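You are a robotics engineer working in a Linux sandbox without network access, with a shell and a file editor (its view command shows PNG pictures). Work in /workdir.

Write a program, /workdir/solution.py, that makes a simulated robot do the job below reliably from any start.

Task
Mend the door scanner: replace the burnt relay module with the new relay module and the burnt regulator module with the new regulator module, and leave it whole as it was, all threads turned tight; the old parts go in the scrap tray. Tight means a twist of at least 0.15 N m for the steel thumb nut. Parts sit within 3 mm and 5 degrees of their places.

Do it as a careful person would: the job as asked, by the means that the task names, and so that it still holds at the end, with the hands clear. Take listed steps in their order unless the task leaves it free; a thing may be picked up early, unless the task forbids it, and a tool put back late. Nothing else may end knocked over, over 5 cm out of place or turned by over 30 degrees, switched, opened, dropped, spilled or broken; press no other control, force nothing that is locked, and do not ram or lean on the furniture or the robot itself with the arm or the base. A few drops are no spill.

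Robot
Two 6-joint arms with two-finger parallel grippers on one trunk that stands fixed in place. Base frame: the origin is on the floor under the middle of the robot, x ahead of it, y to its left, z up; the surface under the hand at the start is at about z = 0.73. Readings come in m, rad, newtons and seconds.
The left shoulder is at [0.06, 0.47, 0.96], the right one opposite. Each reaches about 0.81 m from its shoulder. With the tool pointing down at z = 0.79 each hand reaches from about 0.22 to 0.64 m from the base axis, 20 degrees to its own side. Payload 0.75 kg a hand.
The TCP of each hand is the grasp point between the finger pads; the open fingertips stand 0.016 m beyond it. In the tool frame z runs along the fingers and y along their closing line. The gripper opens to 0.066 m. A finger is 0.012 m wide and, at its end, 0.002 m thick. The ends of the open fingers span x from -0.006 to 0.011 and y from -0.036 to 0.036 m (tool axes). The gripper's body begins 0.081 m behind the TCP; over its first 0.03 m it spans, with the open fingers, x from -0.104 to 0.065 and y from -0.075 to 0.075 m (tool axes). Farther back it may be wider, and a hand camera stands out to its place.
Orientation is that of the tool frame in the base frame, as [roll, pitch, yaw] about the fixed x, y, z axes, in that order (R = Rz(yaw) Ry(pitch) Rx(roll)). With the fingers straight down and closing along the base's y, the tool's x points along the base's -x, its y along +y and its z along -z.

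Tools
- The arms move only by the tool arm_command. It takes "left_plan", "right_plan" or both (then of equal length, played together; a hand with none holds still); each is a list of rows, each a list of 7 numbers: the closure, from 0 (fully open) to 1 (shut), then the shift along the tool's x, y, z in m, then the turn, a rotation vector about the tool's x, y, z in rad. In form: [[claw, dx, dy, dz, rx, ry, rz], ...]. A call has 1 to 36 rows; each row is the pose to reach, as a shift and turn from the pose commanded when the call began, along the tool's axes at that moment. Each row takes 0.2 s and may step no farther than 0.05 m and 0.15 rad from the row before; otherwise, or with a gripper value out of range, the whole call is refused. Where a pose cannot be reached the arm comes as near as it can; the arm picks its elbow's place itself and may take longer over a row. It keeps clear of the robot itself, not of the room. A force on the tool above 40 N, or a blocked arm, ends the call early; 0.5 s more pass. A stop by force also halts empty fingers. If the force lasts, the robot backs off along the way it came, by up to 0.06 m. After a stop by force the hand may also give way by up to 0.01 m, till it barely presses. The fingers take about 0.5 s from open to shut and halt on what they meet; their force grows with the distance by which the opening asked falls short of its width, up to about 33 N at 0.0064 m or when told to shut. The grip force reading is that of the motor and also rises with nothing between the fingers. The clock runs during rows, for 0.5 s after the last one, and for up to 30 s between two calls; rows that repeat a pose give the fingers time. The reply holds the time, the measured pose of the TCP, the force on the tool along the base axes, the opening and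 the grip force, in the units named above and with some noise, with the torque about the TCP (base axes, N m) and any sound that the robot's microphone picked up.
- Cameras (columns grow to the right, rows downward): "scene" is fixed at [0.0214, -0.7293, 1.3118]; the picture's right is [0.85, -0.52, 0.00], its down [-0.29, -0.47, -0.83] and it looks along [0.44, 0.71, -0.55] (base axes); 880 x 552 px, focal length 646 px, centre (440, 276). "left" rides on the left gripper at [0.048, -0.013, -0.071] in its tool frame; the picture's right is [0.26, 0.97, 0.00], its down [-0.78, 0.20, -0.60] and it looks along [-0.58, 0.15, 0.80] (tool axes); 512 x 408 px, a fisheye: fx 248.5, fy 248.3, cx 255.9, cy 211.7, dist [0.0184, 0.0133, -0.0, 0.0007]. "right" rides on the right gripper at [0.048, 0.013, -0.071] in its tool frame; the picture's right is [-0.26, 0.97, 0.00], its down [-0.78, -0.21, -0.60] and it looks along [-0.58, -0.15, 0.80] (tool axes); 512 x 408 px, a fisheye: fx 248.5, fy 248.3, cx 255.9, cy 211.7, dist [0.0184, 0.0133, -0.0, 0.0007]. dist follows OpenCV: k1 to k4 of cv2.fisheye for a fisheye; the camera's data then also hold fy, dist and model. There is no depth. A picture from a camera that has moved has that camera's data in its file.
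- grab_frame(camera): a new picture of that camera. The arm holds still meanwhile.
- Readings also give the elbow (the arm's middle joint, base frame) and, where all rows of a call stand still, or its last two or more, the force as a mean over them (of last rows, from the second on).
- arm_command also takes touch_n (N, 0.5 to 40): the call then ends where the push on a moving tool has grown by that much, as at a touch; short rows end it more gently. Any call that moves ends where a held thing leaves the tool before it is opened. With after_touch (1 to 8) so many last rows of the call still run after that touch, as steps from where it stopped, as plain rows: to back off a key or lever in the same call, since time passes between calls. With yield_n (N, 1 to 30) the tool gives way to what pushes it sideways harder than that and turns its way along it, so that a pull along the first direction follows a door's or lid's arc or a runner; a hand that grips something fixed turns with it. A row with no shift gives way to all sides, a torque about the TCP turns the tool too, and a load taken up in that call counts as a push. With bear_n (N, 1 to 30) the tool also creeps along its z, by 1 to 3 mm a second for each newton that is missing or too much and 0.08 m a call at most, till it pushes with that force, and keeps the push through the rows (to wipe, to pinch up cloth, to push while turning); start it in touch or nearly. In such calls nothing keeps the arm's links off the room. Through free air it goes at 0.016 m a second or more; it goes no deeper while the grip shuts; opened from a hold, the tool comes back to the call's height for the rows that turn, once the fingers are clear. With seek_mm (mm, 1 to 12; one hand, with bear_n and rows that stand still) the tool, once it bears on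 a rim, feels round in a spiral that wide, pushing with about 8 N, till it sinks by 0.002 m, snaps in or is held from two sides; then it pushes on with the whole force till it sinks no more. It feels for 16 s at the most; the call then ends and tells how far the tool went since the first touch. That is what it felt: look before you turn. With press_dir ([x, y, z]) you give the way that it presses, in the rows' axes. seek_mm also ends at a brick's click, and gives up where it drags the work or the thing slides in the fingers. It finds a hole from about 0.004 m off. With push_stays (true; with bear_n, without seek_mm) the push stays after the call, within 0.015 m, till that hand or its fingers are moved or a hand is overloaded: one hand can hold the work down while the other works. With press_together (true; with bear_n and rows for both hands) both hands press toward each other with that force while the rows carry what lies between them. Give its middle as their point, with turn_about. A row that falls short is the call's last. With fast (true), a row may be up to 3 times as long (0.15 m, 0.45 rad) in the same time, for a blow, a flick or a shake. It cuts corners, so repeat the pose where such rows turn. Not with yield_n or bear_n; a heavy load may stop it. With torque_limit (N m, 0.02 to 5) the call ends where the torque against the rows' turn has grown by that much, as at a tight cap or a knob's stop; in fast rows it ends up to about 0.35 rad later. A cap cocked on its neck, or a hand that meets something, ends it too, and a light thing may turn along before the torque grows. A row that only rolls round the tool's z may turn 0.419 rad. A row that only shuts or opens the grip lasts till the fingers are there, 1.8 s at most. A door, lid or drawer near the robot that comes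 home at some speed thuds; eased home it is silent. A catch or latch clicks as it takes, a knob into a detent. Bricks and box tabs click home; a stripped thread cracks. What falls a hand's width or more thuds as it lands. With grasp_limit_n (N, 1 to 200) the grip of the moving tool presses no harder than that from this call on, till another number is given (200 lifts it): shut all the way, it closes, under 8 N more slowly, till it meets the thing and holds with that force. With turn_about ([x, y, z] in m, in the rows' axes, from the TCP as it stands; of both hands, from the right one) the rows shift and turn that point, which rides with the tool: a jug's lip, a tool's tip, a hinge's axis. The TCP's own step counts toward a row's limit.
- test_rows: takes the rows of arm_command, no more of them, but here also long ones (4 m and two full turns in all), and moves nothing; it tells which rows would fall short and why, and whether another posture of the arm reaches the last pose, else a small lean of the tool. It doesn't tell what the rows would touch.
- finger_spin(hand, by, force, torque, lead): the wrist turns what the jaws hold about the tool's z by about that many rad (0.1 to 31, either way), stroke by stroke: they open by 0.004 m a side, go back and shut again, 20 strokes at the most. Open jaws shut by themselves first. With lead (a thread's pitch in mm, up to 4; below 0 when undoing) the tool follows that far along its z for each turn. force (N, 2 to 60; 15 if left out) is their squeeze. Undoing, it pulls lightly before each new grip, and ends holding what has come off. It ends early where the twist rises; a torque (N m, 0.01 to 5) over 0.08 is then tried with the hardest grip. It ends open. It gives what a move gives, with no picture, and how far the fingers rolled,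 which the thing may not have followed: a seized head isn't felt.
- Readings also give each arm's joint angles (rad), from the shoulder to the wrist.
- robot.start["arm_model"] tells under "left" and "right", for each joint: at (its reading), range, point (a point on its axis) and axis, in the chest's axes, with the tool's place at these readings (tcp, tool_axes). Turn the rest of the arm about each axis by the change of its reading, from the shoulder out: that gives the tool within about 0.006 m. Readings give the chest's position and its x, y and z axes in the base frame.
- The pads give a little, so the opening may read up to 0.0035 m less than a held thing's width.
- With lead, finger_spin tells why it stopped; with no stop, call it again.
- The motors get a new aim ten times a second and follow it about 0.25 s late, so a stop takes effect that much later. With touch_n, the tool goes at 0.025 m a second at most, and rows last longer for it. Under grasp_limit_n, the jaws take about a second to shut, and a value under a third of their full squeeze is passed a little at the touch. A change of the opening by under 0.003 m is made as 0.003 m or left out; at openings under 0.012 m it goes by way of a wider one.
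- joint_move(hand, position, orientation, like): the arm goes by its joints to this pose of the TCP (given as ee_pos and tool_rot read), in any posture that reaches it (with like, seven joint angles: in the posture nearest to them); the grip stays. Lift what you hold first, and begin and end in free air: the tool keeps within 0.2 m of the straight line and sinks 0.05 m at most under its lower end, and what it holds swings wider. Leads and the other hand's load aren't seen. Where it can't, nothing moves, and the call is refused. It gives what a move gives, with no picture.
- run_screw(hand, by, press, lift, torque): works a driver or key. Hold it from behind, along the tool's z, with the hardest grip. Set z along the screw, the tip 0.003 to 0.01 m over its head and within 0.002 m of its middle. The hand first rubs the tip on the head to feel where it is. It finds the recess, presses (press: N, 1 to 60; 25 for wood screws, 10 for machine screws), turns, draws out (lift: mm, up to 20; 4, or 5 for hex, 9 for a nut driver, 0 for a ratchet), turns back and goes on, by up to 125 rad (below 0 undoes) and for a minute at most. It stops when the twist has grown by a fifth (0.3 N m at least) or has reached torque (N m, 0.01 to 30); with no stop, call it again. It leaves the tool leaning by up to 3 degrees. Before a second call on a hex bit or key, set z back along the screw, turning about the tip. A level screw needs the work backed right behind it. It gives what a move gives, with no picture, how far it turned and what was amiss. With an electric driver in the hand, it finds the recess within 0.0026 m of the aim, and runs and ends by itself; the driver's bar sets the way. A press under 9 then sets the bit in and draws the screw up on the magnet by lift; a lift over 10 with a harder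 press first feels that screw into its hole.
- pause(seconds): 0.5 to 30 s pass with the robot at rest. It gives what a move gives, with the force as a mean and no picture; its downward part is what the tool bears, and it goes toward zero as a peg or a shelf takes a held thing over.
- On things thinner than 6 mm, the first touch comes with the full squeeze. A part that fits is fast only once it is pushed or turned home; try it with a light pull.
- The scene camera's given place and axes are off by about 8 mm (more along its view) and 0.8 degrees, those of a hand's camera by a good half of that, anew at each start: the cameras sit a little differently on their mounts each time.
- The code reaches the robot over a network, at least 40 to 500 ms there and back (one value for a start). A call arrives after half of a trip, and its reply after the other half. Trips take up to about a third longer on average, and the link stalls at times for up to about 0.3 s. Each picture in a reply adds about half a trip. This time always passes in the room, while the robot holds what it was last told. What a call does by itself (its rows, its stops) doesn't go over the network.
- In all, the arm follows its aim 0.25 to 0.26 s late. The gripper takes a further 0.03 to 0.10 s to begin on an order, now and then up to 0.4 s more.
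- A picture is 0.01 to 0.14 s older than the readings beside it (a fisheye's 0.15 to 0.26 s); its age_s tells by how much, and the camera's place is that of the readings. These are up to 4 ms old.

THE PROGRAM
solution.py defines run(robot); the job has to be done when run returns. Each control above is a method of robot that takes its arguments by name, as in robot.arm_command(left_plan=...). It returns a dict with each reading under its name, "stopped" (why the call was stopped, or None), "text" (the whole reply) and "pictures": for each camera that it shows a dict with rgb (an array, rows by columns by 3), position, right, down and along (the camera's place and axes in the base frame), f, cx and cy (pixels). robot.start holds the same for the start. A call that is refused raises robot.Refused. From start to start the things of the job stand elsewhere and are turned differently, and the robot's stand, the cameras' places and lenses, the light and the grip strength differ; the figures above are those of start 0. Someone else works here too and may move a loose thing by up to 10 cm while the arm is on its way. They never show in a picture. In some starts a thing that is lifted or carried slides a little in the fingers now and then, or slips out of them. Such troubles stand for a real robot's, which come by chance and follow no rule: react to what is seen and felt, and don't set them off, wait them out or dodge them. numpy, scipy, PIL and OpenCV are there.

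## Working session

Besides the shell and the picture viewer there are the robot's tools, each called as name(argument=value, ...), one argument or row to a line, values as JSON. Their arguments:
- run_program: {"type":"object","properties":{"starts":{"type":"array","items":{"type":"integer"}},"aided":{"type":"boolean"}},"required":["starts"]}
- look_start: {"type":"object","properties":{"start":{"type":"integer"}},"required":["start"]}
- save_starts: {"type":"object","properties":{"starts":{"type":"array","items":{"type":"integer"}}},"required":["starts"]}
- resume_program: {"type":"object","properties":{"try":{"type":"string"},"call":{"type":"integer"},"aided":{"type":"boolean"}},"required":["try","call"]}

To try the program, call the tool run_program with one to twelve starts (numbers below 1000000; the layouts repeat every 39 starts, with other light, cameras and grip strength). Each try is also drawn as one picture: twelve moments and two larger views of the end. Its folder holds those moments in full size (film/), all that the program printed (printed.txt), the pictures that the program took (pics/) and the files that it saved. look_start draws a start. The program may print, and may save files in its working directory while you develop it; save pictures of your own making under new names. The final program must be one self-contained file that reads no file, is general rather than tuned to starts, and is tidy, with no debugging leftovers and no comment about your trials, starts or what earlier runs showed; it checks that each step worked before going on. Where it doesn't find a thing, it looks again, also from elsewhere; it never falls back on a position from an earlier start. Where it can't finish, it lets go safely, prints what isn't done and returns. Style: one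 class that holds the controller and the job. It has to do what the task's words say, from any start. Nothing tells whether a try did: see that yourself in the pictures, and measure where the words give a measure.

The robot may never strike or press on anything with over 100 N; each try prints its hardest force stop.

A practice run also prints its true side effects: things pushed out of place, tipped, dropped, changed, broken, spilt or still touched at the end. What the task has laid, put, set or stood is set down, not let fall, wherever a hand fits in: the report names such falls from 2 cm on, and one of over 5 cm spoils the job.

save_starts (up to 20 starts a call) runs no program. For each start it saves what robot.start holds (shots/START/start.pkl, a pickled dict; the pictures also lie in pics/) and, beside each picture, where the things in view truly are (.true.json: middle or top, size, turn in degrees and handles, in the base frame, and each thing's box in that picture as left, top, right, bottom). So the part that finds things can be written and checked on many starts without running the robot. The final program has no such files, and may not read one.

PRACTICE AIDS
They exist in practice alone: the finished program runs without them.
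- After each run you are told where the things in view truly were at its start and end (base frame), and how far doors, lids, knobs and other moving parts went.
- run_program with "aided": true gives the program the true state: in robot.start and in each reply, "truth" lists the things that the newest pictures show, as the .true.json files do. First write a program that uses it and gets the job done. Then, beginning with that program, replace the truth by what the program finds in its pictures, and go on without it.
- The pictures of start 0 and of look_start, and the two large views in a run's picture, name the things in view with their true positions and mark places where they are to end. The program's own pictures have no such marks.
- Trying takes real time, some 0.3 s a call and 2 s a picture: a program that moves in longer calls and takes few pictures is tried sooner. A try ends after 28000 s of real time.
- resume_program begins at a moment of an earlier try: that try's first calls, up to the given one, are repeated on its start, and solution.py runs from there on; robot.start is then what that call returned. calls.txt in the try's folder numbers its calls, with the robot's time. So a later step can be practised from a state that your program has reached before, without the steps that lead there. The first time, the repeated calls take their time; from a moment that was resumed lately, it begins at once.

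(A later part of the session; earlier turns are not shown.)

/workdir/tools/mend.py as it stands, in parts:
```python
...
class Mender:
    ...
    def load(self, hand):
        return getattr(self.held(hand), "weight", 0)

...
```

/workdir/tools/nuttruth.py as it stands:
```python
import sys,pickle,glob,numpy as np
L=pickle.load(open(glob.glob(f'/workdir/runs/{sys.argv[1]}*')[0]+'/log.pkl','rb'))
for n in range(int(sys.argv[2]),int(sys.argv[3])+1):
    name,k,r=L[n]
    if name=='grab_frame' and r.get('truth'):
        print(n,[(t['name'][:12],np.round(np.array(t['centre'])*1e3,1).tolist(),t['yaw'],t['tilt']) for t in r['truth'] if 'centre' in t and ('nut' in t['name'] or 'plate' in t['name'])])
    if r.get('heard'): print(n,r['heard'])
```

View /workdir/view/inside.png

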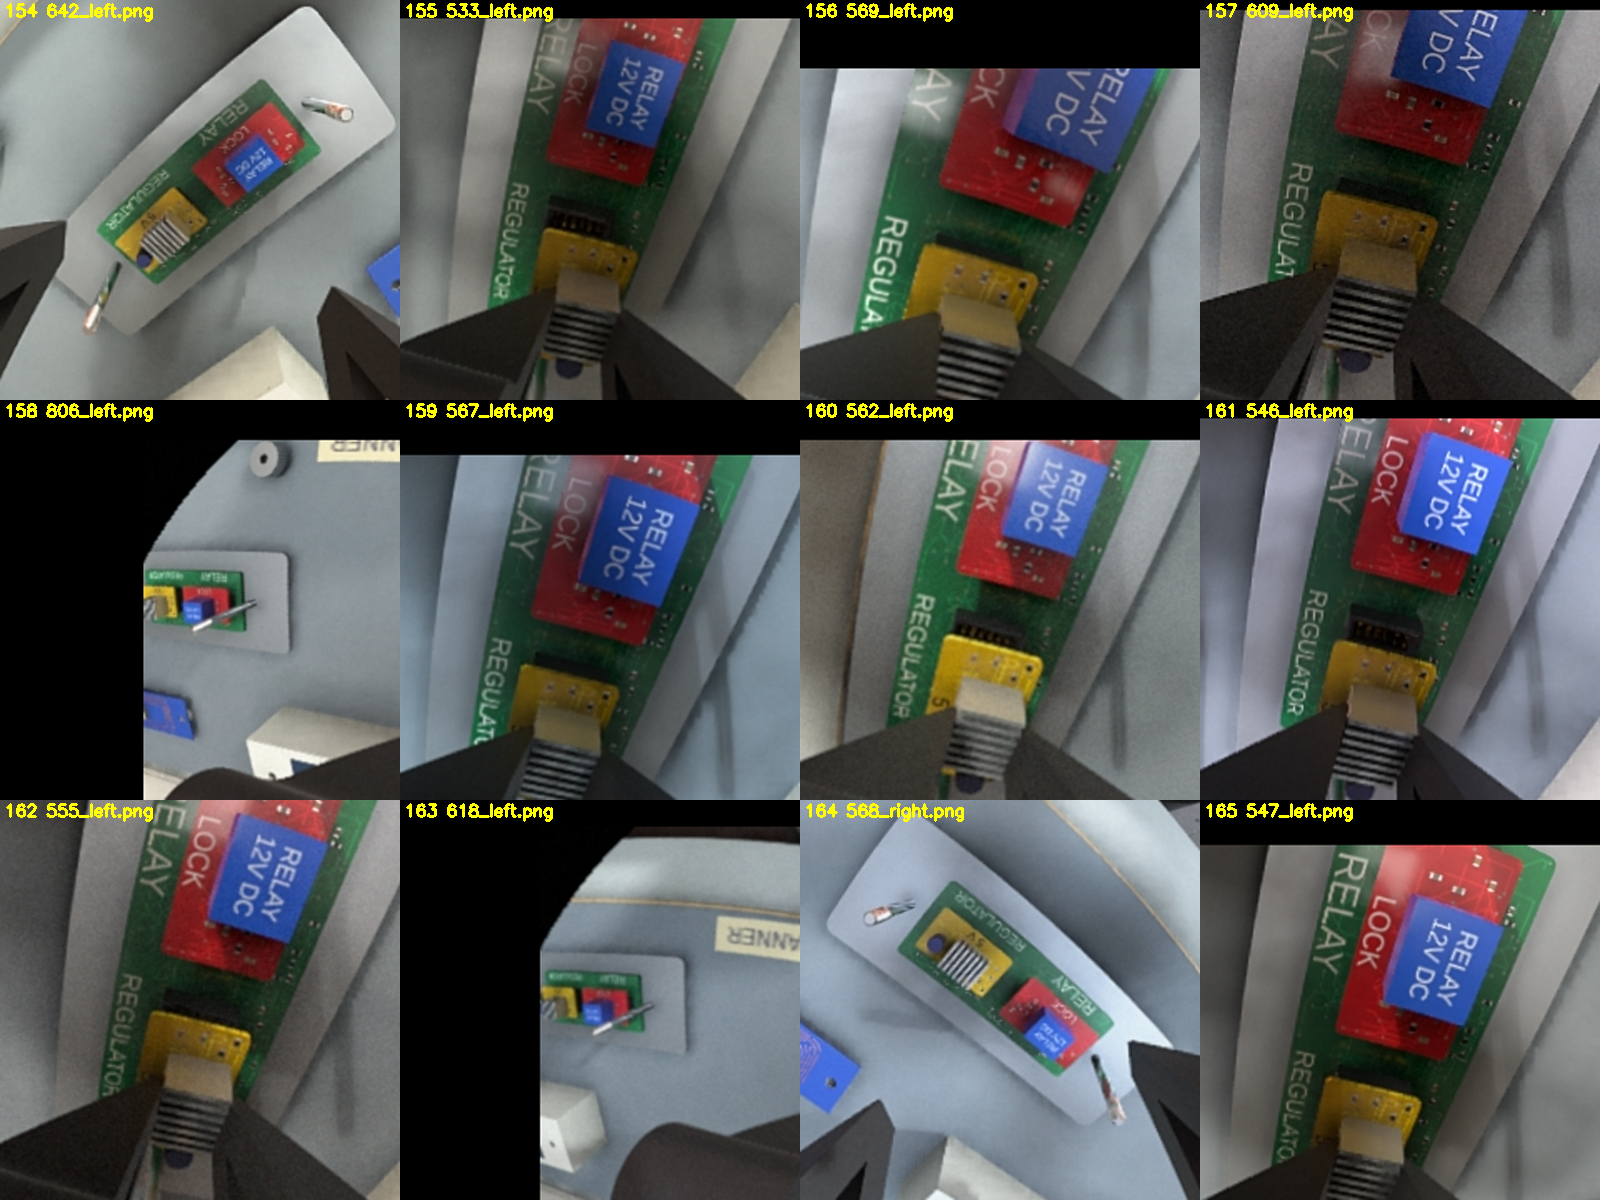

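```bash
cd /workdir && cat > tools/nutend.py <<'EOF'
import sys,pickle,glob,numpy as np
for d in sorted(glob.glob(f'/workdir/runs/{sys.argv[1]}*')):
    L=pickle.load(open(d+'/log.pkl','rb'))
    seen=[]
    for n in sorted(L):
        name,k,r=L[n]
        if name=='grab_frame' and r.get('truth'):
            nuts=[t for t in r['truth'] if 'nut' in t['name'] and 'centre' in t]
            cov=[t for t in r['truth'] if 'cover' in t['name'] and 'centre' in t]
            if len(nuts)==2 and cov: seen.append((n,[(round((t['centre'][2]-cov[0]['centre'][2])*1e3,1),t['yaw']) for t in sorted(nuts,key=lambda t:-t['centre'][1])]))
    print(d[-3:],seen[0],seen[-1])
EOF
./py tools/nutend.py 062_; ./py tools/nuttruth.py 062_start128 640 900 | cut -c1-220
```

```text
124 (1, [(34.0, -90.0), (34.0, -90.0)]) (980, [(34.0, -100.0), (34.0, -61.0)])
125 (1, [(34.0, -90.0), (34.0, -90.0)]) (910, [(34.0, -116.0), (34.0, -43.0)])
126 (1, [(34.0, -90.0), (34.0, -90.0)]) (914, [(34.0, -96.0), (34.0, -45.0)])
127 (1, [(34.0, -90.0), (34.0, -90.0)]) (932, [(34.0, -92.0), (34.0, -34.0)])
128 (1, [(34.0, -90.0), (34.0, -90.0)]) (888, [(34.0, -125.0), (34.0, -34.0)])
129 (1, [(34.0, -90.0), (34.0, -90.0)]) (931, [(34.0, -141.0), (34.0, -23.0)])
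130 (1, [(34.0, -90.0), (34.0, -90.0)]) (859, [(34.0, -112.0), (34.0, -49.0)])
131 (1, [(34.0, -90.0), (34.0, -90.0)]) (916, [(34.0, -111.0), (34.0, -44.0)])
132 (1, [(34.0, -90.0), (34.0, -90.0)]) (938, [(34.0, -105.0), (34.0, -4.0)])
133 (1, [(34.0, -90.0), (34.0, -90.0)]) (984, [(34.0, -123.0), (34.0, -43.0)])
134 (1, [(34.0, -90.0), (34.0, -90.0)]) (949, [(34.0, -114.0), (34.0, -70.0)])
135 (1, [(34.0, -90.0), (34.0, -90.0)]) (941, [(34.0, -99.0), (34.0, -45.0)])
641 [('steel thumb ', [340.0, 175.0, 748.0], 156.0, 0), ('steel thumb ', [368.0, -170.0, 748.0], 140.0, 0), ('scanner back', [369.0, 1.0, 776.0], -90.0, 0)]
643 [('steel thumb ', [340.0, 175.0, 748.0], 156.0, 0), ('steel thumb ', [368.0, -170.0, 748.0], 140.0, 0), ('scanner back', [369.0, 1.0, 776.0], -90.0, 0)]
652 [('steel thumb ', [340.0, 175.0, 748.0], 156.0, 0), ('steel thumb ', [368.0, -170.0, 748.0], 140.0, 0), ('scanner back', [369.0, 1.0, 776.0], -90.0, 0)]
654 [('steel thumb ', [340.0, 175.0, 748.0], 156.0, 0), ('steel thumb ', [368.0, -170.0, 748.0], 140.0, 0), ('scanner back', [369.0, 1.0, 776.0], -90.0, 0)]
658 [('steel thumb ', [340.0, 175.0, 748.0], 156.0, 0), ('steel thumb ', [368.0, -170.0, 748.0], 140.0, 0), ('scanner back', [369.0, 1.0, 776.0], -90.0, 0)]
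662 [('steel thumb ', [340.0, 175.0, 748.0], 156.0, 0), ('steel thumb ', [368.0, -170.0, 748.0], 140.0, 0), ('scanner back', [369.0, 1.0, 776.0], -90.0, 0)]
667 [('steel thumb ', [340.0, 175.0, 748.0], 156.0, 0), ('steel thumb ', [368.0, -170.0, 748.0], 140.0, 0), ('scanner back', [369.0, 1.0, 776.0], -90.0, 0)]
670 [('steel thumb ', [340.0, 175.0, 748.0], 156.0, 0), ('steel thumb ', [368.0, -170.0, 748.0], 140.0, 0), ('scanner back', [369.0, 1.0, 776.0], -90.0, 0)]
672 [('steel thumb ', [340.0, 175.0, 748.0], 156.0, 0), ('steel thumb ', [368.0, -170.0, 748.0], 140.0, 0), ('scanner back', [369.0, 1.0, 776.0], -90.0, 0)]
682 [('steel thumb ', [370.0, 67.0, 839.0], -101.0, 0), ('steel thumb ', [368.0, -170.0, 748.0], 140.0, 0), ('scanner back', [369.0, 1.0, 776.0], -90.0, 0)]
684 [('steel thumb ', [370.0, 65.0, 828.0], -101.0, 1), ('steel thumb ', [368.0, -170.0, 748.0], 140.0, 0), ('scanner back', [369.0, 1.0, 776.0], -90.0, 0)]
691 [('steel thumb ', [369.0, 68.0, 816.0], -102.0, 0), ('steel thumb ', [368.0, -170.0, 748.0], 140.0, 0), ('scanner back', [369.0, 1.0, 776.0], -90.0, 0)]
698 [('steel thumb ', [369.0, 68.0, 813.0], -63.0, 0), ('steel thumb ', [368.0, -170.0, 748.0], 140.0, 0), ('scanner back', [369.0, 2.0, 776.0], -90.0, 0)]
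707 [('steel thumb ', [369.0, 68.0, 812.0], -24.0, 0), ('steel thumb ', [368.0, -170.0, 748.0], 140.0, 0), ('scanner back', [369.0, 2.0, 776.0], -90.0, 0)]
714 [('steel thumb ', [368.0, 68.0, 811.0], 16.0, 0), ('steel thumb ', [368.0, -170.0, 748.0], 140.0, 0), ('scanner back', [368.0, 2.0, 776.0], -90.0, 0)]
721 [('steel thumb ', [367.0, 68.0, 810.0], 57.0, 0), ('steel thumb ', [368.0, -170.0, 748.0], 140.0, 0), ('scanner back', [368.0, 2.0, 776.0], -89.0, 0)]
729 [('steel thumb ', [367.0, 69.0, 809.0], 106.0, 0), ('steel thumb ', [368.0, -170.0, 748.0], 140.0, 0), ('scanner back', [368.0, 3.0, 776.0], -90.0, 0)]
737 [('steel thumb ', [367.0, 69.0, 809.0], 145.0, 0), ('steel thumb ', [368.0, -170.0, 748.0], 140.0, 0), ('scanner back', [368.0, 3.0, 776.0], -89.0, 0)]
743 [('steel thumb ', [367.0, 69.0, 808.0], -116.0, 0), ('steel thumb ', [368.0, -170.0, 748.0], 140.0, 0), ('scanner back', [368.0, 3.0, 776.0], -89.0, 0)]
767 [('steel thumb ', [367.0, 69.0, 808.0], -125.0, 0), ('steel thumb ', [368.0, -170.0, 748.0], 140.0, 0), ('scanner back', [368.0, 3.0, 776.0], -89.0, 0)]
773 [('steel thumb ', [367.0, 69.0, 808.0], -125.0, 0), ('steel thumb ', [368.0, -170.0, 748.0], 140.0, 0), ('scanner back', [368.0, 3.0, 776.0], -89.0, 0)]
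775 [('steel thumb ', [367.0, 69.0, 808.0], -125.0, 0), ('steel thumb ', [368.0, -170.0, 748.0], 140.0, 0), ('scanner back', [368.0, 3.0, 776.0], -89.0, 0)]
777 [('steel thumb ', [367.0, 69.0, 808.0], -125.0, 0), ('steel thumb ', [368.0, -170.0, 748.0], 140.0, 0), ('scanner back', [368.0, 3.0, 776.0], -89.0, 0)]
784 [('steel thumb ', [367.0, 69.0, 808.0], -125.0, 0), ('steel thumb ', [370.0, -65.0, 838.0], -7.0, 0), ('scanner back', [368.0, 3.0, 776.0], -89.0, 0)]
786 [('steel thumb ', [367.0, 69.0, 808.0], -125.0, 0), ('steel thumb ', [370.0, -62.0, 827.0], -7.0, 0), ('scanner back', [368.0, 3.0, 776.0], -89.0, 0)]
793 [('steel thumb ', [367.0, 69.0, 808.0], -125.0, 0), ('steel thumb ', [368.0, -63.0, 814.0], -7.0, 0), ('scanner back', [368.0, 3.0, 776.0], -90.0, 0)]
800 [('steel thumb ', [367.0, 69.0, 808.0], -125.0, 0), ('steel thumb ', [369.0, -63.0, 813.0], 34.0, 0), ('scanner back', [368.0, 3.0, 776.0], -89.0, 0)]
812 [('steel thumb ', [367.0, 68.0, 808.0], -125.0, 0), ('steel thumb ', [367.0, -64.0, 812.0], 73.0, 0), ('scanner back', [367.0, 2.0, 776.0], -90.0, 0)]
819 [('steel thumb ', [367.0, 68.0, 808.0], -125.0, 0), ('steel thumb ', [367.0, -64.0, 811.0], 110.0, 0), ('scanner back', [367.0, 2.0, 776.0], -90.0, 0)]
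826 [('steel thumb ', [367.0, 68.0, 808.0], -126.0, 0), ('steel thumb ', [366.0, -64.0, 810.0], 148.0, 0), ('scanner back', [366.0, 2.0, 776.0], -90.0, 0)]
833 [('steel thumb ', [367.0, 67.0, 808.0], -126.0, 0), ('steel thumb ', [366.0, -65.0, 809.0], -173.0, 0), ('scanner back', [366.0, 1.0, 776.0], -91.0, 0)]
840 [('steel thumb ', [367.0, 67.0, 808.0], -126.0, 0), ('steel thumb ', [365.0, -65.0, 808.0], -134.0, 0), ('scanner back', [366.0, 1.0, 776.0], -91.0, 0)]
847 [('steel thumb ', [367.0, 67.0, 808.0], -127.0, 0), ('steel thumb ', [364.0, -65.0, 808.0], -31.0, 0), ('scanner back', [365.0, 1.0, 776.0], -91.0, 0)]
870 [('steel thumb ', [367.0, 67.0, 808.0], -127.0, 0), ('steel thumb ', [364.0, -65.0, 808.0], -36.0, 0), ('scanner back', [365.0, 1.0, 776.0], -91.0, 0)]
873 [('steel thumb ', [367.0, 67.0, 808.0], -127.0, 0), ('steel thumb ', [364.0, -65.0, 808.0], -36.0, 0), ('scanner back', [365.0, 1.0, 776.0], -91.0, 0)]
882 [('steel thumb ', [418.0, 51.0, 819.0], -125.0, 0), ('steel thumb ', [420.0, -81.0, 819.0], -34.0, 0), ('scanner back', [419.0, -15.0, 787.0], -89.0, 0)]
888 [('steel thumb ', [416.0, 50.0, 808.0], -125.0, 0), ('steel thumb ', [417.0, -82.0, 808.0], -34.0, 0), ('scanner back', [416.0, -16.0, 776.0], -89.0, 0)]Traceback (most recent call last):
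  File "/workdir/tools/nuttruth.py", line 4, in <module>
    name,k,r=L[n]
             ~^^^
KeyError: 895
```

run_program(
  starts=[166,167,168,169,170,171,172,173,174,175,176,177],
)

```text
start 166: the program ran to its end; ended at 1461 s after 954 calls; force stops 0; side effects: none; picture: runs/068_start166/film.png
truly, at the start (base frame, m): scanner cover middle [0.468, 0.035, 0.774], turned -90.0 degrees; new relay module middle [0.311, 0.102, 0.753], turned 43.0 degrees; new regulator module middle [0.332, 0.304, 0.753], turned 107.0 degrees; steel thumb nut middle [0.468, 0.101, 0.808], turned -90.0 degrees; steel thumb nut middle [0.469, -0.031, 0.808], turned -90.0 degrees; door scrap top [0.379, -0.265, 0.745], turned -90.0 degrees; scrap tray middle [0.379, -0.265, 0.755], turned -90.0 degrees; scanner back plate middle [0.468, 0.035, 0.776], turned -90.0 degrees; grey project board middle [0.456, 0.035, 0.735], turned -90.0 degrees; leaflet middle [0.726, 0.035, 0.863], turned -90.0 degrees
truly, at the end (base frame, m): scanner cover middle [0.465, 0.036, 0.774], turned -90.0 degrees; steel thumb nut middle [0.465, 0.102, 0.808], turned -93.0 degrees; steel thumb nut middle [0.465, -0.03, 0.808], turned -47.0 degrees; burnt relay module middle [0.379, -0.228, 0.757], turned -90.0 degrees; burnt regulator module middle [0.38, -0.295, 0.757], turned -90.0 degrees; door scrap top [0.379, -0.265, 0.745], turned -90.0 degrees; scrap tray middle [0.379, -0.265, 0.755], turned -90.0 degrees; scanner back plate middle [0.465, 0.036, 0.776], turned -90.0 degrees; grey project board middle [0.456, 0.035, 0.735], turned -90.0 degrees
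The scanner is mended.

start 167: the program ran to its end; ended at 1324 s after 881 calls; force stops 0; side effects: none; picture: runs/068_start167/film.png
truly, at the start (base frame, m): scanner cover middle [0.418, -0.015, 0.774], turned -90.0 degrees; new relay module middle [0.418, 0.171, 0.753], turned 101.0 degrees; new regulator module middle [0.375, 0.315, 0.753], turned -175.0 degrees; steel thumb nut middle [0.419, 0.051, 0.808], turned -90.0 degrees; steel thumb nut middle [0.419, -0.081, 0.808], turned -90.0 degrees; door scrap top [0.329, -0.315, 0.745], turned -90.0 degrees; scanner back plate middle [0.418, -0.015, 0.776], turned -90.0 degrees; grey project board middle [0.406, -0.015, 0.735], turned -90.0 degrees; scrap tray middle [0.329, -0.315, 0.755], turned -90.0 degrees; leaflet middle [0.68, -0.093, 0.863], turned -90.0 degrees
truly, at the end (base frame, m): scanner cover middle [0.414, -0.017, 0.774], turned -89.0 degrees; steel thumb nut middle [0.413, 0.049, 0.808], turned -139.0 degrees; steel thumb nut middle [0.415, -0.083, 0.808], turned -33.0 degrees; burnt relay module middle [0.329, -0.28, 0.757], turned -90.0 degrees; burnt regulator module middle [0.33, -0.345, 0.757], turned -90.0 degrees; door scrap top [0.329, -0.315, 0.745], turned -90.0 degrees; scrap tray middle [0.329, -0.315, 0.755], turned -90.0 degrees; scanner back plate middle [0.414, -0.017, 0.776], turned -89.0 degrees; grey project board middle [0.406, -0.015, 0.735], turned -90.0 degrees; leaflet middle [0.68, -0.093, 0.863], turned -90.0 degrees
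The scanner is mended.

start 168: the program ran to its end; ended at 1522 s after 908 calls; force stops 0; side effects: none; picture: runs/068_start168/film.png
truly, at the start (base frame, m): scanner cover middle [0.418, -0.065, 0.774], turned -90.0 degrees; new relay module middle [0.264, 0.11, 0.753], turned -97.0 degrees; new regulator module middle [0.362, 0.181, 0.753], turned -107.0 degrees; steel thumb nut middle [0.418, 0.001, 0.808], turned -90.0 degrees; steel thumb nut middle [0.418, -0.131, 0.808], turned -90.0 degrees; door scrap top [0.329, -0.365, 0.745], turned -90.0 degrees; scanner back plate middle [0.418, -0.065, 0.776], turned -90.0 degrees; grey project board middle [0.406, -0.065, 0.735], turned -90.0 degrees; scrap tray middle [0.329, -0.365, 0.755], turned -90.0 degrees; leaflet middle [0.683, -0.066, 0.863], turned -90.0 degrees
truly, at the end (base frame, m): scanner cover middle [0.417, -0.065, 0.774], turned -89.0 degrees; steel thumb nut middle [0.417, 0.002, 0.808], turned -125.0 degrees; steel thumb nut middle [0.418, -0.13, 0.808], turned -20.0 degrees; burnt relay module middle [0.329, -0.333, 0.757], turned -90.0 degrees; burnt regulator module middle [0.33, -0.396, 0.757], turned -90.0 degrees; door scrap top [0.329, -0.365, 0.745], turned -90.0 degrees; scrap tray middle [0.329, -0.365, 0.755], turned -90.0 degrees; scanner back plate middle [0.417, -0.064, 0.776], turned -90.0 degrees; grey project board middle [0.406, -0.065, 0.735], turned -90.0 degrees; leaflet middle [0.683, -0.066, 0.863], turned -90.0 degrees
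The scanner is mended.

start 169: the program ran to its end; ended at 1489 s after 856 calls; force stops 0; side effects: none; picture: runs/068_start169/film.png
truly, at the start (base frame, m): scanner cover middle [0.468, 0.035, 0.774], turned -90.0 degrees; new relay module middle [0.302, 0.186, 0.753], turned 91.0 degrees; new regulator module middle [0.375, 0.337, 0.753], turned 112.0 degrees; steel thumb nut middle [0.468, 0.101, 0.808], turned -90.0 degrees; steel thumb nut middle [0.468, -0.031, 0.808], turned -90.0 degrees; door scrap top [0.379, -0.265, 0.745], turned -90.0 degrees; scanner back plate middle [0.468, 0.035, 0.776], turned -90.0 degrees; grey project board middle [0.456, 0.035, 0.735], turned -90.0 degrees; scrap tray middle [0.379, -0.265, 0.755], turned -90.0 degrees
truly, at the end (base frame, m): scanner cover middle [0.468, 0.034, 0.774], turned -90.0 degrees; steel thumb nut middle [0.467, 0.099, 0.808], turned 111.0 degrees; steel thumb nut middle [0.467, -0.033, 0.808], turned -38.0 degrees; burnt relay module middle [0.378, -0.232, 0.757], turned -91.0 degrees; burnt regulator module middle [0.378, -0.298, 0.757], turned -90.0 degrees; door scrap top [0.379, -0.265, 0.745], turned -90.0 degrees; scrap tray middle [0.379, -0.265, 0.755], turned -90.0 degrees; scanner back plate middle [0.467, 0.033, 0.776], turned -90.0 degrees; grey project board middle [0.456, 0.035, 0.735], turned -90.0 degrees
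Trouble: the left nut has slipped out of the fingers
The scanner is mended.

start 170: the program ran to its end; ended at 1838 s after 915 calls; force stops 0; side effects: none; picture: runs/068_start170/film.png
truly, at the start (base frame, m): scanner cover middle [0.468, 0.035, 0.774], turned -90.0 degrees; new relay module middle [0.306, 0.126, 0.753], turned 67.0 degrees; new regulator module middle [0.294, 0.31, 0.748], turned 170.0 degrees; steel thumb nut middle [0.468, 0.101, 0.808], turned -90.0 degrees; steel thumb nut middle [0.468, -0.031, 0.808], turned -90.0 degrees; door scrap top [0.379, -0.265, 0.745], turned -90.0 degrees; scrap tray middle [0.379, -0.265, 0.755], turned -90.0 degrees; scanner back plate middle [0.468, 0.035, 0.776], turned -90.0 degrees; grey project board middle [0.456, 0.035, 0.735], turned -90.0 degrees; leaflet middle [0.728, 0.042, 0.863], turned -90.0 degrees
truly, at the end (base frame, m): scanner cover middle [0.465, 0.039, 0.774], turned -90.0 degrees; steel thumb nut middle [0.465, 0.106, 0.808], turned -104.0 degrees; steel thumb nut middle [0.464, -0.026, 0.808], turned -48.0 degrees; burnt relay module middle [0.381, -0.232, 0.757], turned -91.0 degrees; burnt regulator module middle [0.379, -0.297, 0.757], turned -91.0 degrees; door scrap top [0.379, -0.265, 0.745], turned -90.0 degrees; scrap tray middle [0.379, -0.265, 0.755], turned -90.0 degrees; scanner back plate middle [0.465, 0.04, 0.776], turned -90.0 degrees; grey project board middle [0.456, 0.035, 0.735], turned -90.0 degrees
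The scanner is mended.

start 171: the program ran to its end; ended at 1413 s after 880 calls; force stops 0; side effects: none; picture: runs/068_start171/film.png
truly, at the start (base frame, m): scanner cover middle [0.418, 0.035, 0.774], turned -90.0 degrees; new relay module middle [0.318, 0.171, 0.753], turned -76.0 degrees; new regulator module middle [0.29, 0.267, 0.753], turned 25.0 degrees; steel thumb nut middle [0.418, 0.101, 0.808], turned -90.0 degrees; steel thumb nut middle [0.418, -0.031, 0.808], turned -90.0 degrees; door scrap top [0.329, -0.265, 0.745], turned -90.0 degrees; scrap tray middle [0.329, -0.265, 0.755], turned -90.0 degrees; scanner back plate middle [0.418, 0.035, 0.776], turned -90.0 degrees; grey project board middle [0.406, 0.035, 0.735], turned -90.0 degrees; leaflet middle [0.686, 0.075, 0.863], turned -90.0 degrees
truly, at the end (base frame, m): scanner cover middle [0.417, 0.04, 0.774], turned -90.0 degrees; steel thumb nut middle [0.417, 0.107, 0.808], turned -122.0 degrees; steel thumb nut middle [0.416, -0.025, 0.808], turned -10.0 degrees; burnt relay module middle [0.33, -0.231, 0.757], turned -91.0 degrees; burnt regulator module middle [0.331, -0.294, 0.757], turned -90.0 degrees; door scrap top [0.329, -0.265, 0.745], turned -90.0 degrees; scrap tray middle [0.329, -0.265, 0.755], turned -90.0 degrees; scanner back plate middle [0.417, 0.041, 0.776], turned -90.0 degrees; grey project board middle [0.406, 0.035, 0.735], turned -90.0 degrees; leaflet middle [0.686, 0.075, 0.863], turned -90.0 degrees
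The scanner is mended.

start 172: the program ran to its end; ended at 1567 s after 905 calls; force stops 0; side effects: none; picture: runs/068_start172/film.png
truly, at the start (base frame, m): scanner cover middle [0.468, 0.035, 0.774], turned -90.0 degrees; new relay module middle [0.305, 0.194, 0.751], turned 166.0 degrees; new regulator module middle [0.381, 0.35, 0.753], turned -139.0 degrees; steel thumb nut middle [0.468, 0.101, 0.808], turned -90.0 degrees; steel thumb nut middle [0.469, -0.031, 0.808], turned -90.0 degrees; door scrap top [0.379, -0.265, 0.745], turned -90.0 degrees; scanner back plate middle [0.468, 0.035, 0.776], turned -90.0 degrees; scrap tray middle [0.379, -0.265, 0.755], turned -90.0 degrees; grey project board middle [0.456, 0.035, 0.735], turned -90.0 degrees; leaflet middle [0.726, 0.035, 0.863], turned -90.0 degrees
truly, at the end (base frame, m): scanner cover middle [0.468, 0.037, 0.774], turned -90.0 degrees; steel thumb nut middle [0.467, 0.104, 0.808], turned -127.0 degrees; steel thumb nut middle [0.467, -0.028, 0.808], turned -39.0 degrees; burnt relay module middle [0.38, -0.229, 0.757], turned -91.0 degrees; burnt regulator module middle [0.378, -0.295, 0.757], turned -90.0 degrees; door scrap top [0.379, -0.265, 0.745], turned -90.0 degrees; scrap tray middle [0.379, -0.265, 0.755], turned -90.0 degrees; scanner back plate middle [0.467, 0.038, 0.776], turned -90.0 degrees; grey project board middle [0.456, 0.035, 0.735], turned -90.0 degrees
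The scanner is mended.

start 173: the program ran to its end; ended at 1501 s after 892 calls; force stops 0; side effects: none; picture: runs/068_start173/film.png
truly, at the start (base frame, m): scanner cover middle [0.468, 0.035, 0.774], turned -90.0 degrees; new relay module middle [0.463, 0.173, 0.753], turned -71.0 degrees; new regulator module middle [0.31, 0.309, 0.753], turned 107.0 degrees; steel thumb nut middle [0.468, 0.101, 0.808], turned -90.0 degrees; steel thumb nut middle [0.468, -0.031, 0.808], turned -90.0 degrees; door scrap top [0.379, -0.265, 0.745], turned -90.0 degrees; scrap tray middle [0.379, -0.265, 0.755], turned -90.0 degrees; scanner back plate middle [0.468, 0.035, 0.776], turned -90.0 degrees; grey project board middle [0.456, 0.035, 0.735], turned -90.0 degrees
truly, at the end (base frame, m): scanner cover middle [0.468, 0.036, 0.774], turned -90.0 degrees; steel thumb nut middle [0.468, 0.102, 0.808], turned -116.0 degrees; steel thumb nut middle [0.467, -0.03, 0.808], turned -47.0 degrees; burnt relay module middle [0.379, -0.231, 0.757], turned -90.0 degrees; burnt regulator module middle [0.379, -0.295, 0.757], turned -90.0 degrees; door scrap top [0.378, -0.265, 0.745], turned -90.0 degrees; scrap tray middle [0.378, -0.265, 0.755], turned -90.0 degrees; scanner back plate middle [0.468, 0.036, 0.776], turned -90.0 degrees; grey project board middle [0.456, 0.035, 0.735], turned -90.0 degrees
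The scanner is mended.

start 174: the program ran to its end; ended at 1582 s after 967 calls; force stops 0; side effects: none; picture: runs/068_start174/film.png
truly, at the start (base frame, m): scanner cover middle [0.468, 0.035, 0.774], turned -90.0 degrees; new relay module middle [0.278, 0.16, 0.743], turned 76.0 degrees; new regulator module middle [0.425, 0.275, 0.753], turned 81.0 degrees; steel thumb nut middle [0.469, 0.101, 0.808], turned -90.0 degrees; steel thumb nut middle [0.469, -0.031, 0.808], turned -90.0 degrees; door scrap top [0.379, -0.265, 0.745], turned -90.0 degrees; scrap tray middle [0.379, -0.265, 0.755], turned -90.0 degrees; scanner back plate middle [0.468, 0.035, 0.776], turned -90.0 degrees; grey project board middle [0.456, 0.035, 0.735], turned -90.0 degrees
truly, at the end (base frame, m): scanner cover middle [0.467, 0.036, 0.774], turned -90.0 degrees; steel thumb nut middle [0.467, 0.102, 0.808], turned -121.0 degrees; steel thumb nut middle [0.466, -0.03, 0.808], turned -44.0 degrees; burnt relay module middle [0.379, -0.232, 0.757], turned -90.0 degrees; burnt regulator module middle [0.381, -0.294, 0.757], turned -90.0 degrees; door scrap top [0.38, -0.265, 0.745], turned -90.0 degrees; scrap tray middle [0.38, -0.265, 0.755], turned -90.0 degrees; scanner back plate middle [0.467, 0.036, 0.776], turned -91.0 degrees; grey project board middle [0.456, 0.035, 0.735], turned -90.0 degrees
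The scanner is mended.

start 175: the program ran to its end; ended at 1337 s after 869 calls; force stops 0; side effects: none; picture: runs/068_start175/film.png
truly, at the start (base frame, m): scanner cover middle [0.468, 0.035, 0.774], turned -90.0 degrees; new relay module middle [0.33, 0.134, 0.753], turned 102.0 degrees; new regulator module middle [0.408, 0.291, 0.753], turned -22.0 degrees; steel thumb nut middle [0.468, 0.101, 0.808], turned -90.0 degrees; steel thumb nut middle [0.469, -0.031, 0.808], turned -90.0 degrees; door scrap top [0.379, -0.265, 0.745], turned -90.0 degrees; scrap tray middle [0.379, -0.265, 0.755], turned -90.0 degrees; scanner back plate middle [0.468, 0.035, 0.776], turned -90.0 degrees; grey project board middle [0.456, 0.035, 0.735], turned -90.0 degrees
truly, at the end (base frame, m): scanner cover middle [0.466, 0.036, 0.774], turned -90.0 degrees; steel thumb nut middle [0.466, 0.101, 0.808], turned -115.0 degrees; steel thumb nut middle [0.465, -0.031, 0.808], turned -46.0 degrees; burnt relay module middle [0.378, -0.229, 0.757], turned -90.0 degrees; burnt regulator module middle [0.378, -0.295, 0.757], turned -90.0 degrees; door scrap top [0.379, -0.265, 0.745], turned -90.0 degrees; scrap tray middle [0.379, -0.265, 0.755], turned -90.0 degrees; scanner back plate middle [0.466, 0.035, 0.776], turned -90.0 degrees; grey project board middle [0.456, 0.035, 0.735], turned -90.0 degrees
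The scanner is mended.

start 176: the program ran to its end; ended at 1730 s after 897 calls; force stops 0; side effects: none; picture: runs/068_start176/film.png
truly, at the start (base frame, m): scanner cover middle [0.418, -0.115, 0.774], turned -90.0 degrees; new relay module middle [0.384, 0.044, 0.753], turned -52.0 degrees; new regulator module middle [0.34, 0.186, 0.753], turned 37.0 degrees; steel thumb nut middle [0.418, -0.049, 0.808], turned -90.0 degrees; steel thumb nut middle [0.418, -0.181, 0.808], turned -90.0 degrees; door scrap top [0.329, -0.415, 0.745], turned -90.0 degrees; scanner back plate middle [0.418, -0.115, 0.776], turned -90.0 degrees; grey project board middle [0.406, -0.115, 0.735], turned -90.0 degrees; scrap tray middle [0.329, -0.415, 0.755], turned -90.0 degrees; leaflet middle [0.684, -0.121, 0.863], turned -91.0 degrees
truly, at the end (base frame, m): scanner cover middle [0.419, -0.113, 0.774], turned -89.0 degrees; steel thumb nut middle [0.418, -0.047, 0.808], turned -135.0 degrees; steel thumb nut middle [0.421, -0.179, 0.808], turned -29.0 degrees; burnt relay module middle [0.328, -0.381, 0.757], turned -90.0 degrees; burnt regulator module middle [0.33, -0.446, 0.757], turned -90.0 degrees; door scrap top [0.329, -0.415, 0.745], turned -90.0 degrees; scrap tray middle [0.329, -0.415, 0.755], turned -90.0 degrees; scanner back plate middle [0.419, -0.113, 0.776], turned -89.0 degrees; grey project board middle [0.406, -0.115, 0.735], turned -90.0 degrees; blue plug middle [0.424, 0.642, 0.736], turned 90.0 degrees; leaflet middle [0.684, -0.121, 0.863], turned -91.0 degrees
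The scanner is mended.

start 177: the program ran to its end; ended at 1383 s after 881 calls; force stops 0; side effects: none; picture: runs/068_start177/film.png
truly, at the start (base frame, m): scanner cover middle [0.419, -0.015, 0.774], turned -90.0 degrees; new relay module middle [0.35, 0.069, 0.753], turned -92.0 degrees; new regulator module middle [0.343, 0.327, 0.753], turned 137.0 degrees; steel thumb nut middle [0.418, 0.051, 0.808], turned -90.0 degrees; steel thumb nut middle [0.419, -0.081, 0.808], turned -90.0 degrees; door scrap top [0.329, -0.315, 0.745], turned -90.0 degrees; scanner back plate middle [0.419, -0.015, 0.776], turned -90.0 degrees; grey project board middle [0.406, -0.015, 0.735], turned -90.0 degrees; scrap tray middle [0.329, -0.315, 0.755], turned -90.0 degrees; leaflet middle [0.682, -0.022, 0.863], turned -90.0 degrees
truly, at the end (base frame, m): scanner cover middle [0.417, -0.014, 0.774], turned -90.0 degrees; steel thumb nut middle [0.417, 0.052, 0.808], turned -115.0 degrees; steel thumb nut middle [0.416, -0.08, 0.808], turned -13.0 degrees; burnt relay module middle [0.332, -0.279, 0.757], turned -90.0 degrees; burnt regulator module middle [0.331, -0.344, 0.757], turned -90.0 degrees; door scrap top [0.329, -0.315, 0.745], turned -90.0 degrees; scrap tray middle [0.329, -0.315, 0.755], turned -90.0 degrees; scanner back plate middle [0.416, -0.014, 0.776], turned -91.0 degrees; grey project board middle [0.406, -0.015, 0.735], turned -90.0 degrees
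The scanner is mended.
```

run_program(
  starts=[178,179,180,181,182,183,184,185],
)

```text
start 178: the program ran to its end; ended at 1628 s after 892 calls; force stops 0; side effects: none; picture: runs/069_start178/film.png
truly, at the start (base frame, m): scanner cover middle [0.468, 0.035, 0.774], turned -90.0 degrees; new relay module middle [0.49, 0.224, 0.753], turned 87.0 degrees; new regulator module middle [0.431, 0.297, 0.753], turned -151.0 degrees; steel thumb nut middle [0.468, 0.101, 0.808], turned -90.0 degrees; steel thumb nut middle [0.469, -0.031, 0.808], turned -90.0 degrees; door scrap top [0.379, -0.265, 0.745], turned -90.0 degrees; scanner back plate middle [0.468, 0.035, 0.776], turned -90.0 degrees; scrap tray middle [0.379, -0.265, 0.755], turned -90.0 degrees; grey project board middle [0.456, 0.035, 0.735], turned -90.0 degrees; leaflet middle [0.726, 0.035, 0.863], turned -90.0 degrees
truly, at the end (base frame, m): scanner cover middle [0.466, 0.037, 0.774], turned -90.0 degrees; steel thumb nut middle [0.465, 0.103, 0.808], turned -114.0 degrees; steel thumb nut middle [0.465, -0.029, 0.808], turned -50.0 degrees; burnt relay module middle [0.378, -0.23, 0.757], turned -90.0 degrees; burnt regulator module middle [0.38, -0.294, 0.757], turned -91.0 degrees; door scrap top [0.379, -0.265, 0.745], turned -90.0 degrees; scrap tray middle [0.379, -0.265, 0.755], turned -90.0 degrees; scanner back plate middle [0.465, 0.037, 0.776], turned -90.0 degrees; grey project board middle [0.456, 0.035, 0.735], turned -90.0 degrees
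The scanner is mended.

start 179: the program ran to its end; ended at 1673 s after 861 calls; force stops 0; side effects: none; picture: runs/069_start179/film.png
truly, at the start (base frame, m): scanner cover middle [0.469, -0.065, 0.774], turned -90.0 degrees; new relay module middle [0.554, 0.024, 0.753], turned -155.0 degrees; new regulator module middle [0.439, 0.139, 0.753], turned -171.0 degrees; steel thumb nut middle [0.468, 0.001, 0.808], turned -90.0 degrees; steel thumb nut middle [0.469, -0.131, 0.808], turned -90.0 degrees; door scrap top [0.379, -0.365, 0.745], turned -90.0 degrees; scanner back plate middle [0.469, -0.065, 0.776], turned -90.0 degrees; grey project board middle [0.456, -0.065, 0.735], turned -90.0 degrees; scrap tray middle [0.379, -0.365, 0.755], turned -90.0 degrees
truly, at the end (base frame, m): scanner cover middle [0.468, -0.062, 0.774], turned -91.0 degrees; steel thumb nut middle [0.469, 0.003, 0.808], turned -98.0 degrees; steel thumb nut middle [0.467, -0.128, 0.808], turned -27.0 degrees; burnt relay module middle [0.379, -0.33, 0.757], turned -90.0 degrees; burnt regulator module middle [0.379, -0.395, 0.757], turned -90.0 degrees; door scrap top [0.379, -0.365, 0.745], turned -90.0 degrees; scrap tray middle [0.379, -0.365, 0.755], turned -90.0 degrees; scanner back plate middle [0.468, -0.062, 0.776], turned -91.0 degrees; grey project board middle [0.456, -0.065, 0.735], turned -90.0 degrees
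The scanner is mended.

start 180: the program ran to its end; ended at 1636 s after 897 calls; force stops 0; side effects: none; picture: runs/069_start180/film.png
truly, at the start (base frame, m): scanner cover middle [0.419, -0.015, 0.774], turned -90.0 degrees; new relay module middle [0.445, 0.158, 0.753], turned 125.0 degrees; new regulator module middle [0.268, 0.28, 0.753], turned 52.0 degrees; steel thumb nut middle [0.418, 0.051, 0.808], turned -90.0 degrees; steel thumb nut middle [0.419, -0.081, 0.808], turned -90.0 degrees; door scrap top [0.329, -0.315, 0.745], turned -90.0 degrees; scanner back plate middle [0.419, -0.015, 0.776], turned -90.0 degrees; grey project board middle [0.406, -0.015, 0.735], turned -90.0 degrees; scrap tray middle [0.329, -0.315, 0.755], turned -90.0 degrees; leaflet middle [0.681, -0.039, 0.863], turned -89.0 degrees
truly, at the end (base frame, m): scanner cover middle [0.419, -0.012, 0.774], turned -90.0 degrees; steel thumb nut middle [0.42, 0.055, 0.808], turned -107.0 degrees; steel thumb nut middle [0.42, -0.077, 0.808], turned -24.0 degrees; burnt relay module middle [0.328, -0.281, 0.757], turned -90.0 degrees; burnt regulator module middle [0.331, -0.345, 0.757], turned -90.0 degrees; door scrap top [0.329, -0.315, 0.745], turned -90.0 degrees; scrap tray middle [0.329, -0.315, 0.755], turned -90.0 degrees; scanner back plate middle [0.42, -0.011, 0.776], turned -90.0 degrees; grey project board middle [0.406, -0.015, 0.735], turned -90.0 degrees; leaflet middle [0.681, -0.039, 0.863], turned -89.0 degrees
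The scanner is mended.

start 181: the program ran to its end; ended at 1514 s after 898 calls; force stops 0; side effects: none; picture: runs/069_start181/film.png
truly, at the start (base frame, m): scanner cover middle [0.418, -0.015, 0.774], turned -90.0 degrees; new relay module middle [0.291, 0.178, 0.753], turned 41.0 degrees; new regulator module middle [0.393, 0.276, 0.753], turned 32.0 degrees; steel thumb nut middle [0.418, 0.051, 0.808], turned -90.0 degrees; steel thumb nut middle [0.418, -0.081, 0.808], turned -90.0 degrees; door scrap top [0.329, -0.315, 0.745], turned -90.0 degrees; scanner back plate middle [0.418, -0.015, 0.776], turned -90.0 degrees; grey project board middle [0.406, -0.015, 0.735], turned -90.0 degrees; scrap tray middle [0.329, -0.315, 0.755], turned -90.0 degrees; leaflet middle [0.676, -0.015, 0.863], turned -90.0 degrees
truly, at the end (base frame, m): scanner cover middle [0.42, -0.014, 0.774], turned -90.0 degrees; steel thumb nut middle [0.42, 0.051, 0.808], turned -112.0 degrees; steel thumb nut middle [0.419, -0.081, 0.808], turned -24.0 degrees; burnt relay module middle [0.331, -0.282, 0.757], turned -90.0 degrees; burnt regulator module middle [0.331, -0.345, 0.757], turned -90.0 degrees; door scrap top [0.329, -0.315, 0.745], turned -90.0 degrees; scrap tray middle [0.329, -0.315, 0.755], turned -90.0 degrees; scanner back plate middle [0.42, -0.015, 0.776], turned -90.0 degrees; grey project board middle [0.406, -0.015, 0.735], turned -90.0 degrees
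Trouble: the cover has slipped out of the fingers
The scanner is mended.

start 182: the program ran to its end; ended at 1705 s after 924 calls; force stops 0; side effects: none; picture: runs/069_start182/film.png
truly, at the start (base frame, m): scanner cover middle [0.468, 0.085, 0.774], turned -90.0 degrees; new relay module middle [0.299, 0.269, 0.753], turned 101.0 degrees; new regulator module middle [0.383, 0.383, 0.753], turned 73.0 degrees; steel thumb nut middle [0.468, 0.151, 0.808], turned -90.0 degrees; steel thumb nut middle [0.468, 0.019, 0.808], turned -90.0 degrees; door scrap top [0.379, -0.215, 0.745], turned -90.0 degrees; scanner back plate middle [0.468, 0.085, 0.776], turned -90.0 degrees; grey project board middle [0.456, 0.085, 0.735], turned -90.0 degrees; scrap tray middle [0.379, -0.215, 0.755], turned -90.0 degrees; leaflet middle [0.733, 0.07, 0.863], turned -90.0 degrees
truly, at the end (base frame, m): scanner cover middle [0.465, 0.085, 0.774], turned -92.0 degrees; steel thumb nut middle [0.467, 0.151, 0.808], turned -126.0 degrees; steel thumb nut middle [0.463, 0.019, 0.808], turned -32.0 degrees; burnt relay module middle [0.379, -0.181, 0.757], turned -90.0 degrees; burnt regulator module middle [0.379, -0.246, 0.757], turned -90.0 degrees; door scrap top [0.379, -0.215, 0.745], turned -90.0 degrees; scrap tray middle [0.379, -0.215, 0.755], turned -90.0 degrees; scanner back plate middle [0.465, 0.085, 0.776], turned -92.0 degrees; grey project board middle [0.456, 0.085, 0.735], turned -90.0 degrees
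The scanner is mended.

start 183: the program ran to its end; ended at 1467 s after 892 calls; force stops 0; side effects: none; picture: runs/069_start183/film.png
truly, at the start (base frame, m): scanner cover middle [0.468, 0.035, 0.774], turned -90.0 degrees; new relay module middle [0.446, 0.225, 0.753], turned 28.0 degrees; new regulator module middle [0.368, 0.356, 0.753], turned 117.0 degrees; steel thumb nut middle [0.468, 0.101, 0.808], turned -90.0 degrees; steel thumb nut middle [0.469, -0.031, 0.808], turned -90.0 degrees; door scrap top [0.379, -0.265, 0.745], turned -90.0 degrees; scrap tray middle [0.379, -0.265, 0.755], turned -90.0 degrees; scanner back plate middle [0.468, 0.035, 0.776], turned -90.0 degrees; grey project board middle [0.456, 0.035, 0.735], turned -90.0 degrees
truly, at the end (base frame, m): scanner cover middle [0.465, 0.035, 0.774], turned -90.0 degrees; steel thumb nut middle [0.465, 0.101, 0.808], turned -119.0 degrees; steel thumb nut middle [0.464, -0.031, 0.808], turned -44.0 degrees; burnt relay module middle [0.38, -0.232, 0.757], turned -91.0 degrees; burnt regulator module middle [0.378, -0.296, 0.757], turned -90.0 degrees; door scrap top [0.379, -0.265, 0.745], turned -90.0 degrees; scrap tray middle [0.379, -0.265, 0.755], turned -90.0 degrees; scanner back plate middle [0.465, 0.035, 0.776], turned -90.0 degrees; grey project board middle [0.456, 0.035, 0.735], turned -90.0 degrees
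Trouble: the coil board isn't where it was
The scanner is mended.

start 184: the program ran to its end; ended at 1380 s after 876 calls; force stops 0; side effects: none; picture: runs/069_start184/film.png
truly, at the start (base frame, m): scanner cover middle [0.418, -0.065, 0.774], turned -90.0 degrees; new relay module middle [0.342, 0.042, 0.753], turned 171.0 degrees; new regulator module middle [0.36, 0.156, 0.753], turned 105.0 degrees; steel thumb nut middle [0.418, 0.001, 0.808], turned -90.0 degrees; steel thumb nut middle [0.418, -0.131, 0.808], turned -90.0 degrees; door scrap top [0.329, -0.365, 0.745], turned -90.0 degrees; scrap tray middle [0.329, -0.365, 0.755], turned -90.0 degrees; scanner back plate middle [0.418, -0.065, 0.776], turned -90.0 degrees; grey project board middle [0.406, -0.065, 0.735], turned -90.0 degrees; leaflet middle [0.685, -0.081, 0.863], turned -91.0 degrees
truly, at the end (base frame, m): scanner cover middle [0.42, -0.063, 0.774], turned -89.0 degrees; steel thumb nut middle [0.419, 0.003, 0.808], turned -139.0 degrees; steel thumb nut middle [0.421, -0.129, 0.808], turned -26.0 degrees; burnt relay module middle [0.328, -0.332, 0.757], turned -90.0 degrees; burnt regulator module middle [0.328, -0.396, 0.757], turned -90.0 degrees; door scrap top [0.329, -0.365, 0.745], turned -90.0 degrees; scrap tray middle [0.329, -0.365, 0.755], turned -90.0 degrees; scanner back plate middle [0.42, -0.063, 0.776], turned -89.0 degrees; grey project board middle [0.406, -0.065, 0.735], turned -90.0 degrees; leaflet middle [0.685, -0.081, 0.863], turned -91.0 degrees; blue plug middle [0.424, 0.692, 0.736], turned 90.0 degrees
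The scanner is mended.

start 185: the program ran to its end; ended at 1511 s after 913 calls; force stops 0; side effects: none; picture: runs/069_start185/film.png
truly, at the start (base frame, m): scanner cover middle [0.468, 0.035, 0.774], turned -90.0 degrees; new relay module middle [0.494, 0.217, 0.753], turned 42.0 degrees; new regulator module middle [0.302, 0.348, 0.753], turned -114.0 degrees; steel thumb nut middle [0.468, 0.101, 0.808], turned -90.0 degrees; steel thumb nut middle [0.468, -0.031, 0.808], turned -90.0 degrees; door scrap top [0.379, -0.265, 0.745], turned -90.0 degrees; scrap tray middle [0.379, -0.265, 0.755], turned -90.0 degrees; scanner back plate middle [0.468, 0.035, 0.776], turned -90.0 degrees; grey project board middle [0.456, 0.035, 0.735], turned -90.0 degrees; leaflet middle [0.734, -0.014, 0.863], turned -89.0 degrees
truly, at the end (base frame, m): scanner cover middle [0.462, 0.039, 0.774], turned -90.0 degrees; steel thumb nut middle [0.462, 0.105, 0.808], turned -168.0 degrees; steel thumb nut middle [0.461, -0.027, 0.808], turned -59.0 degrees; burnt relay module middle [0.379, -0.232, 0.757], turned -91.0 degrees; burnt regulator module middle [0.377, -0.296, 0.757], turned -90.0 degrees; door scrap top [0.378, -0.265, 0.745], turned -90.0 degrees; scrap tray middle [0.378, -0.265, 0.755], turned -90.0 degrees; scanner back plate middle [0.462, 0.039, 0.776], turned -90.0 degrees; grey project board middle [0.456, 0.035, 0.735], turned -90.0 degrees
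The scanner is mended.
```

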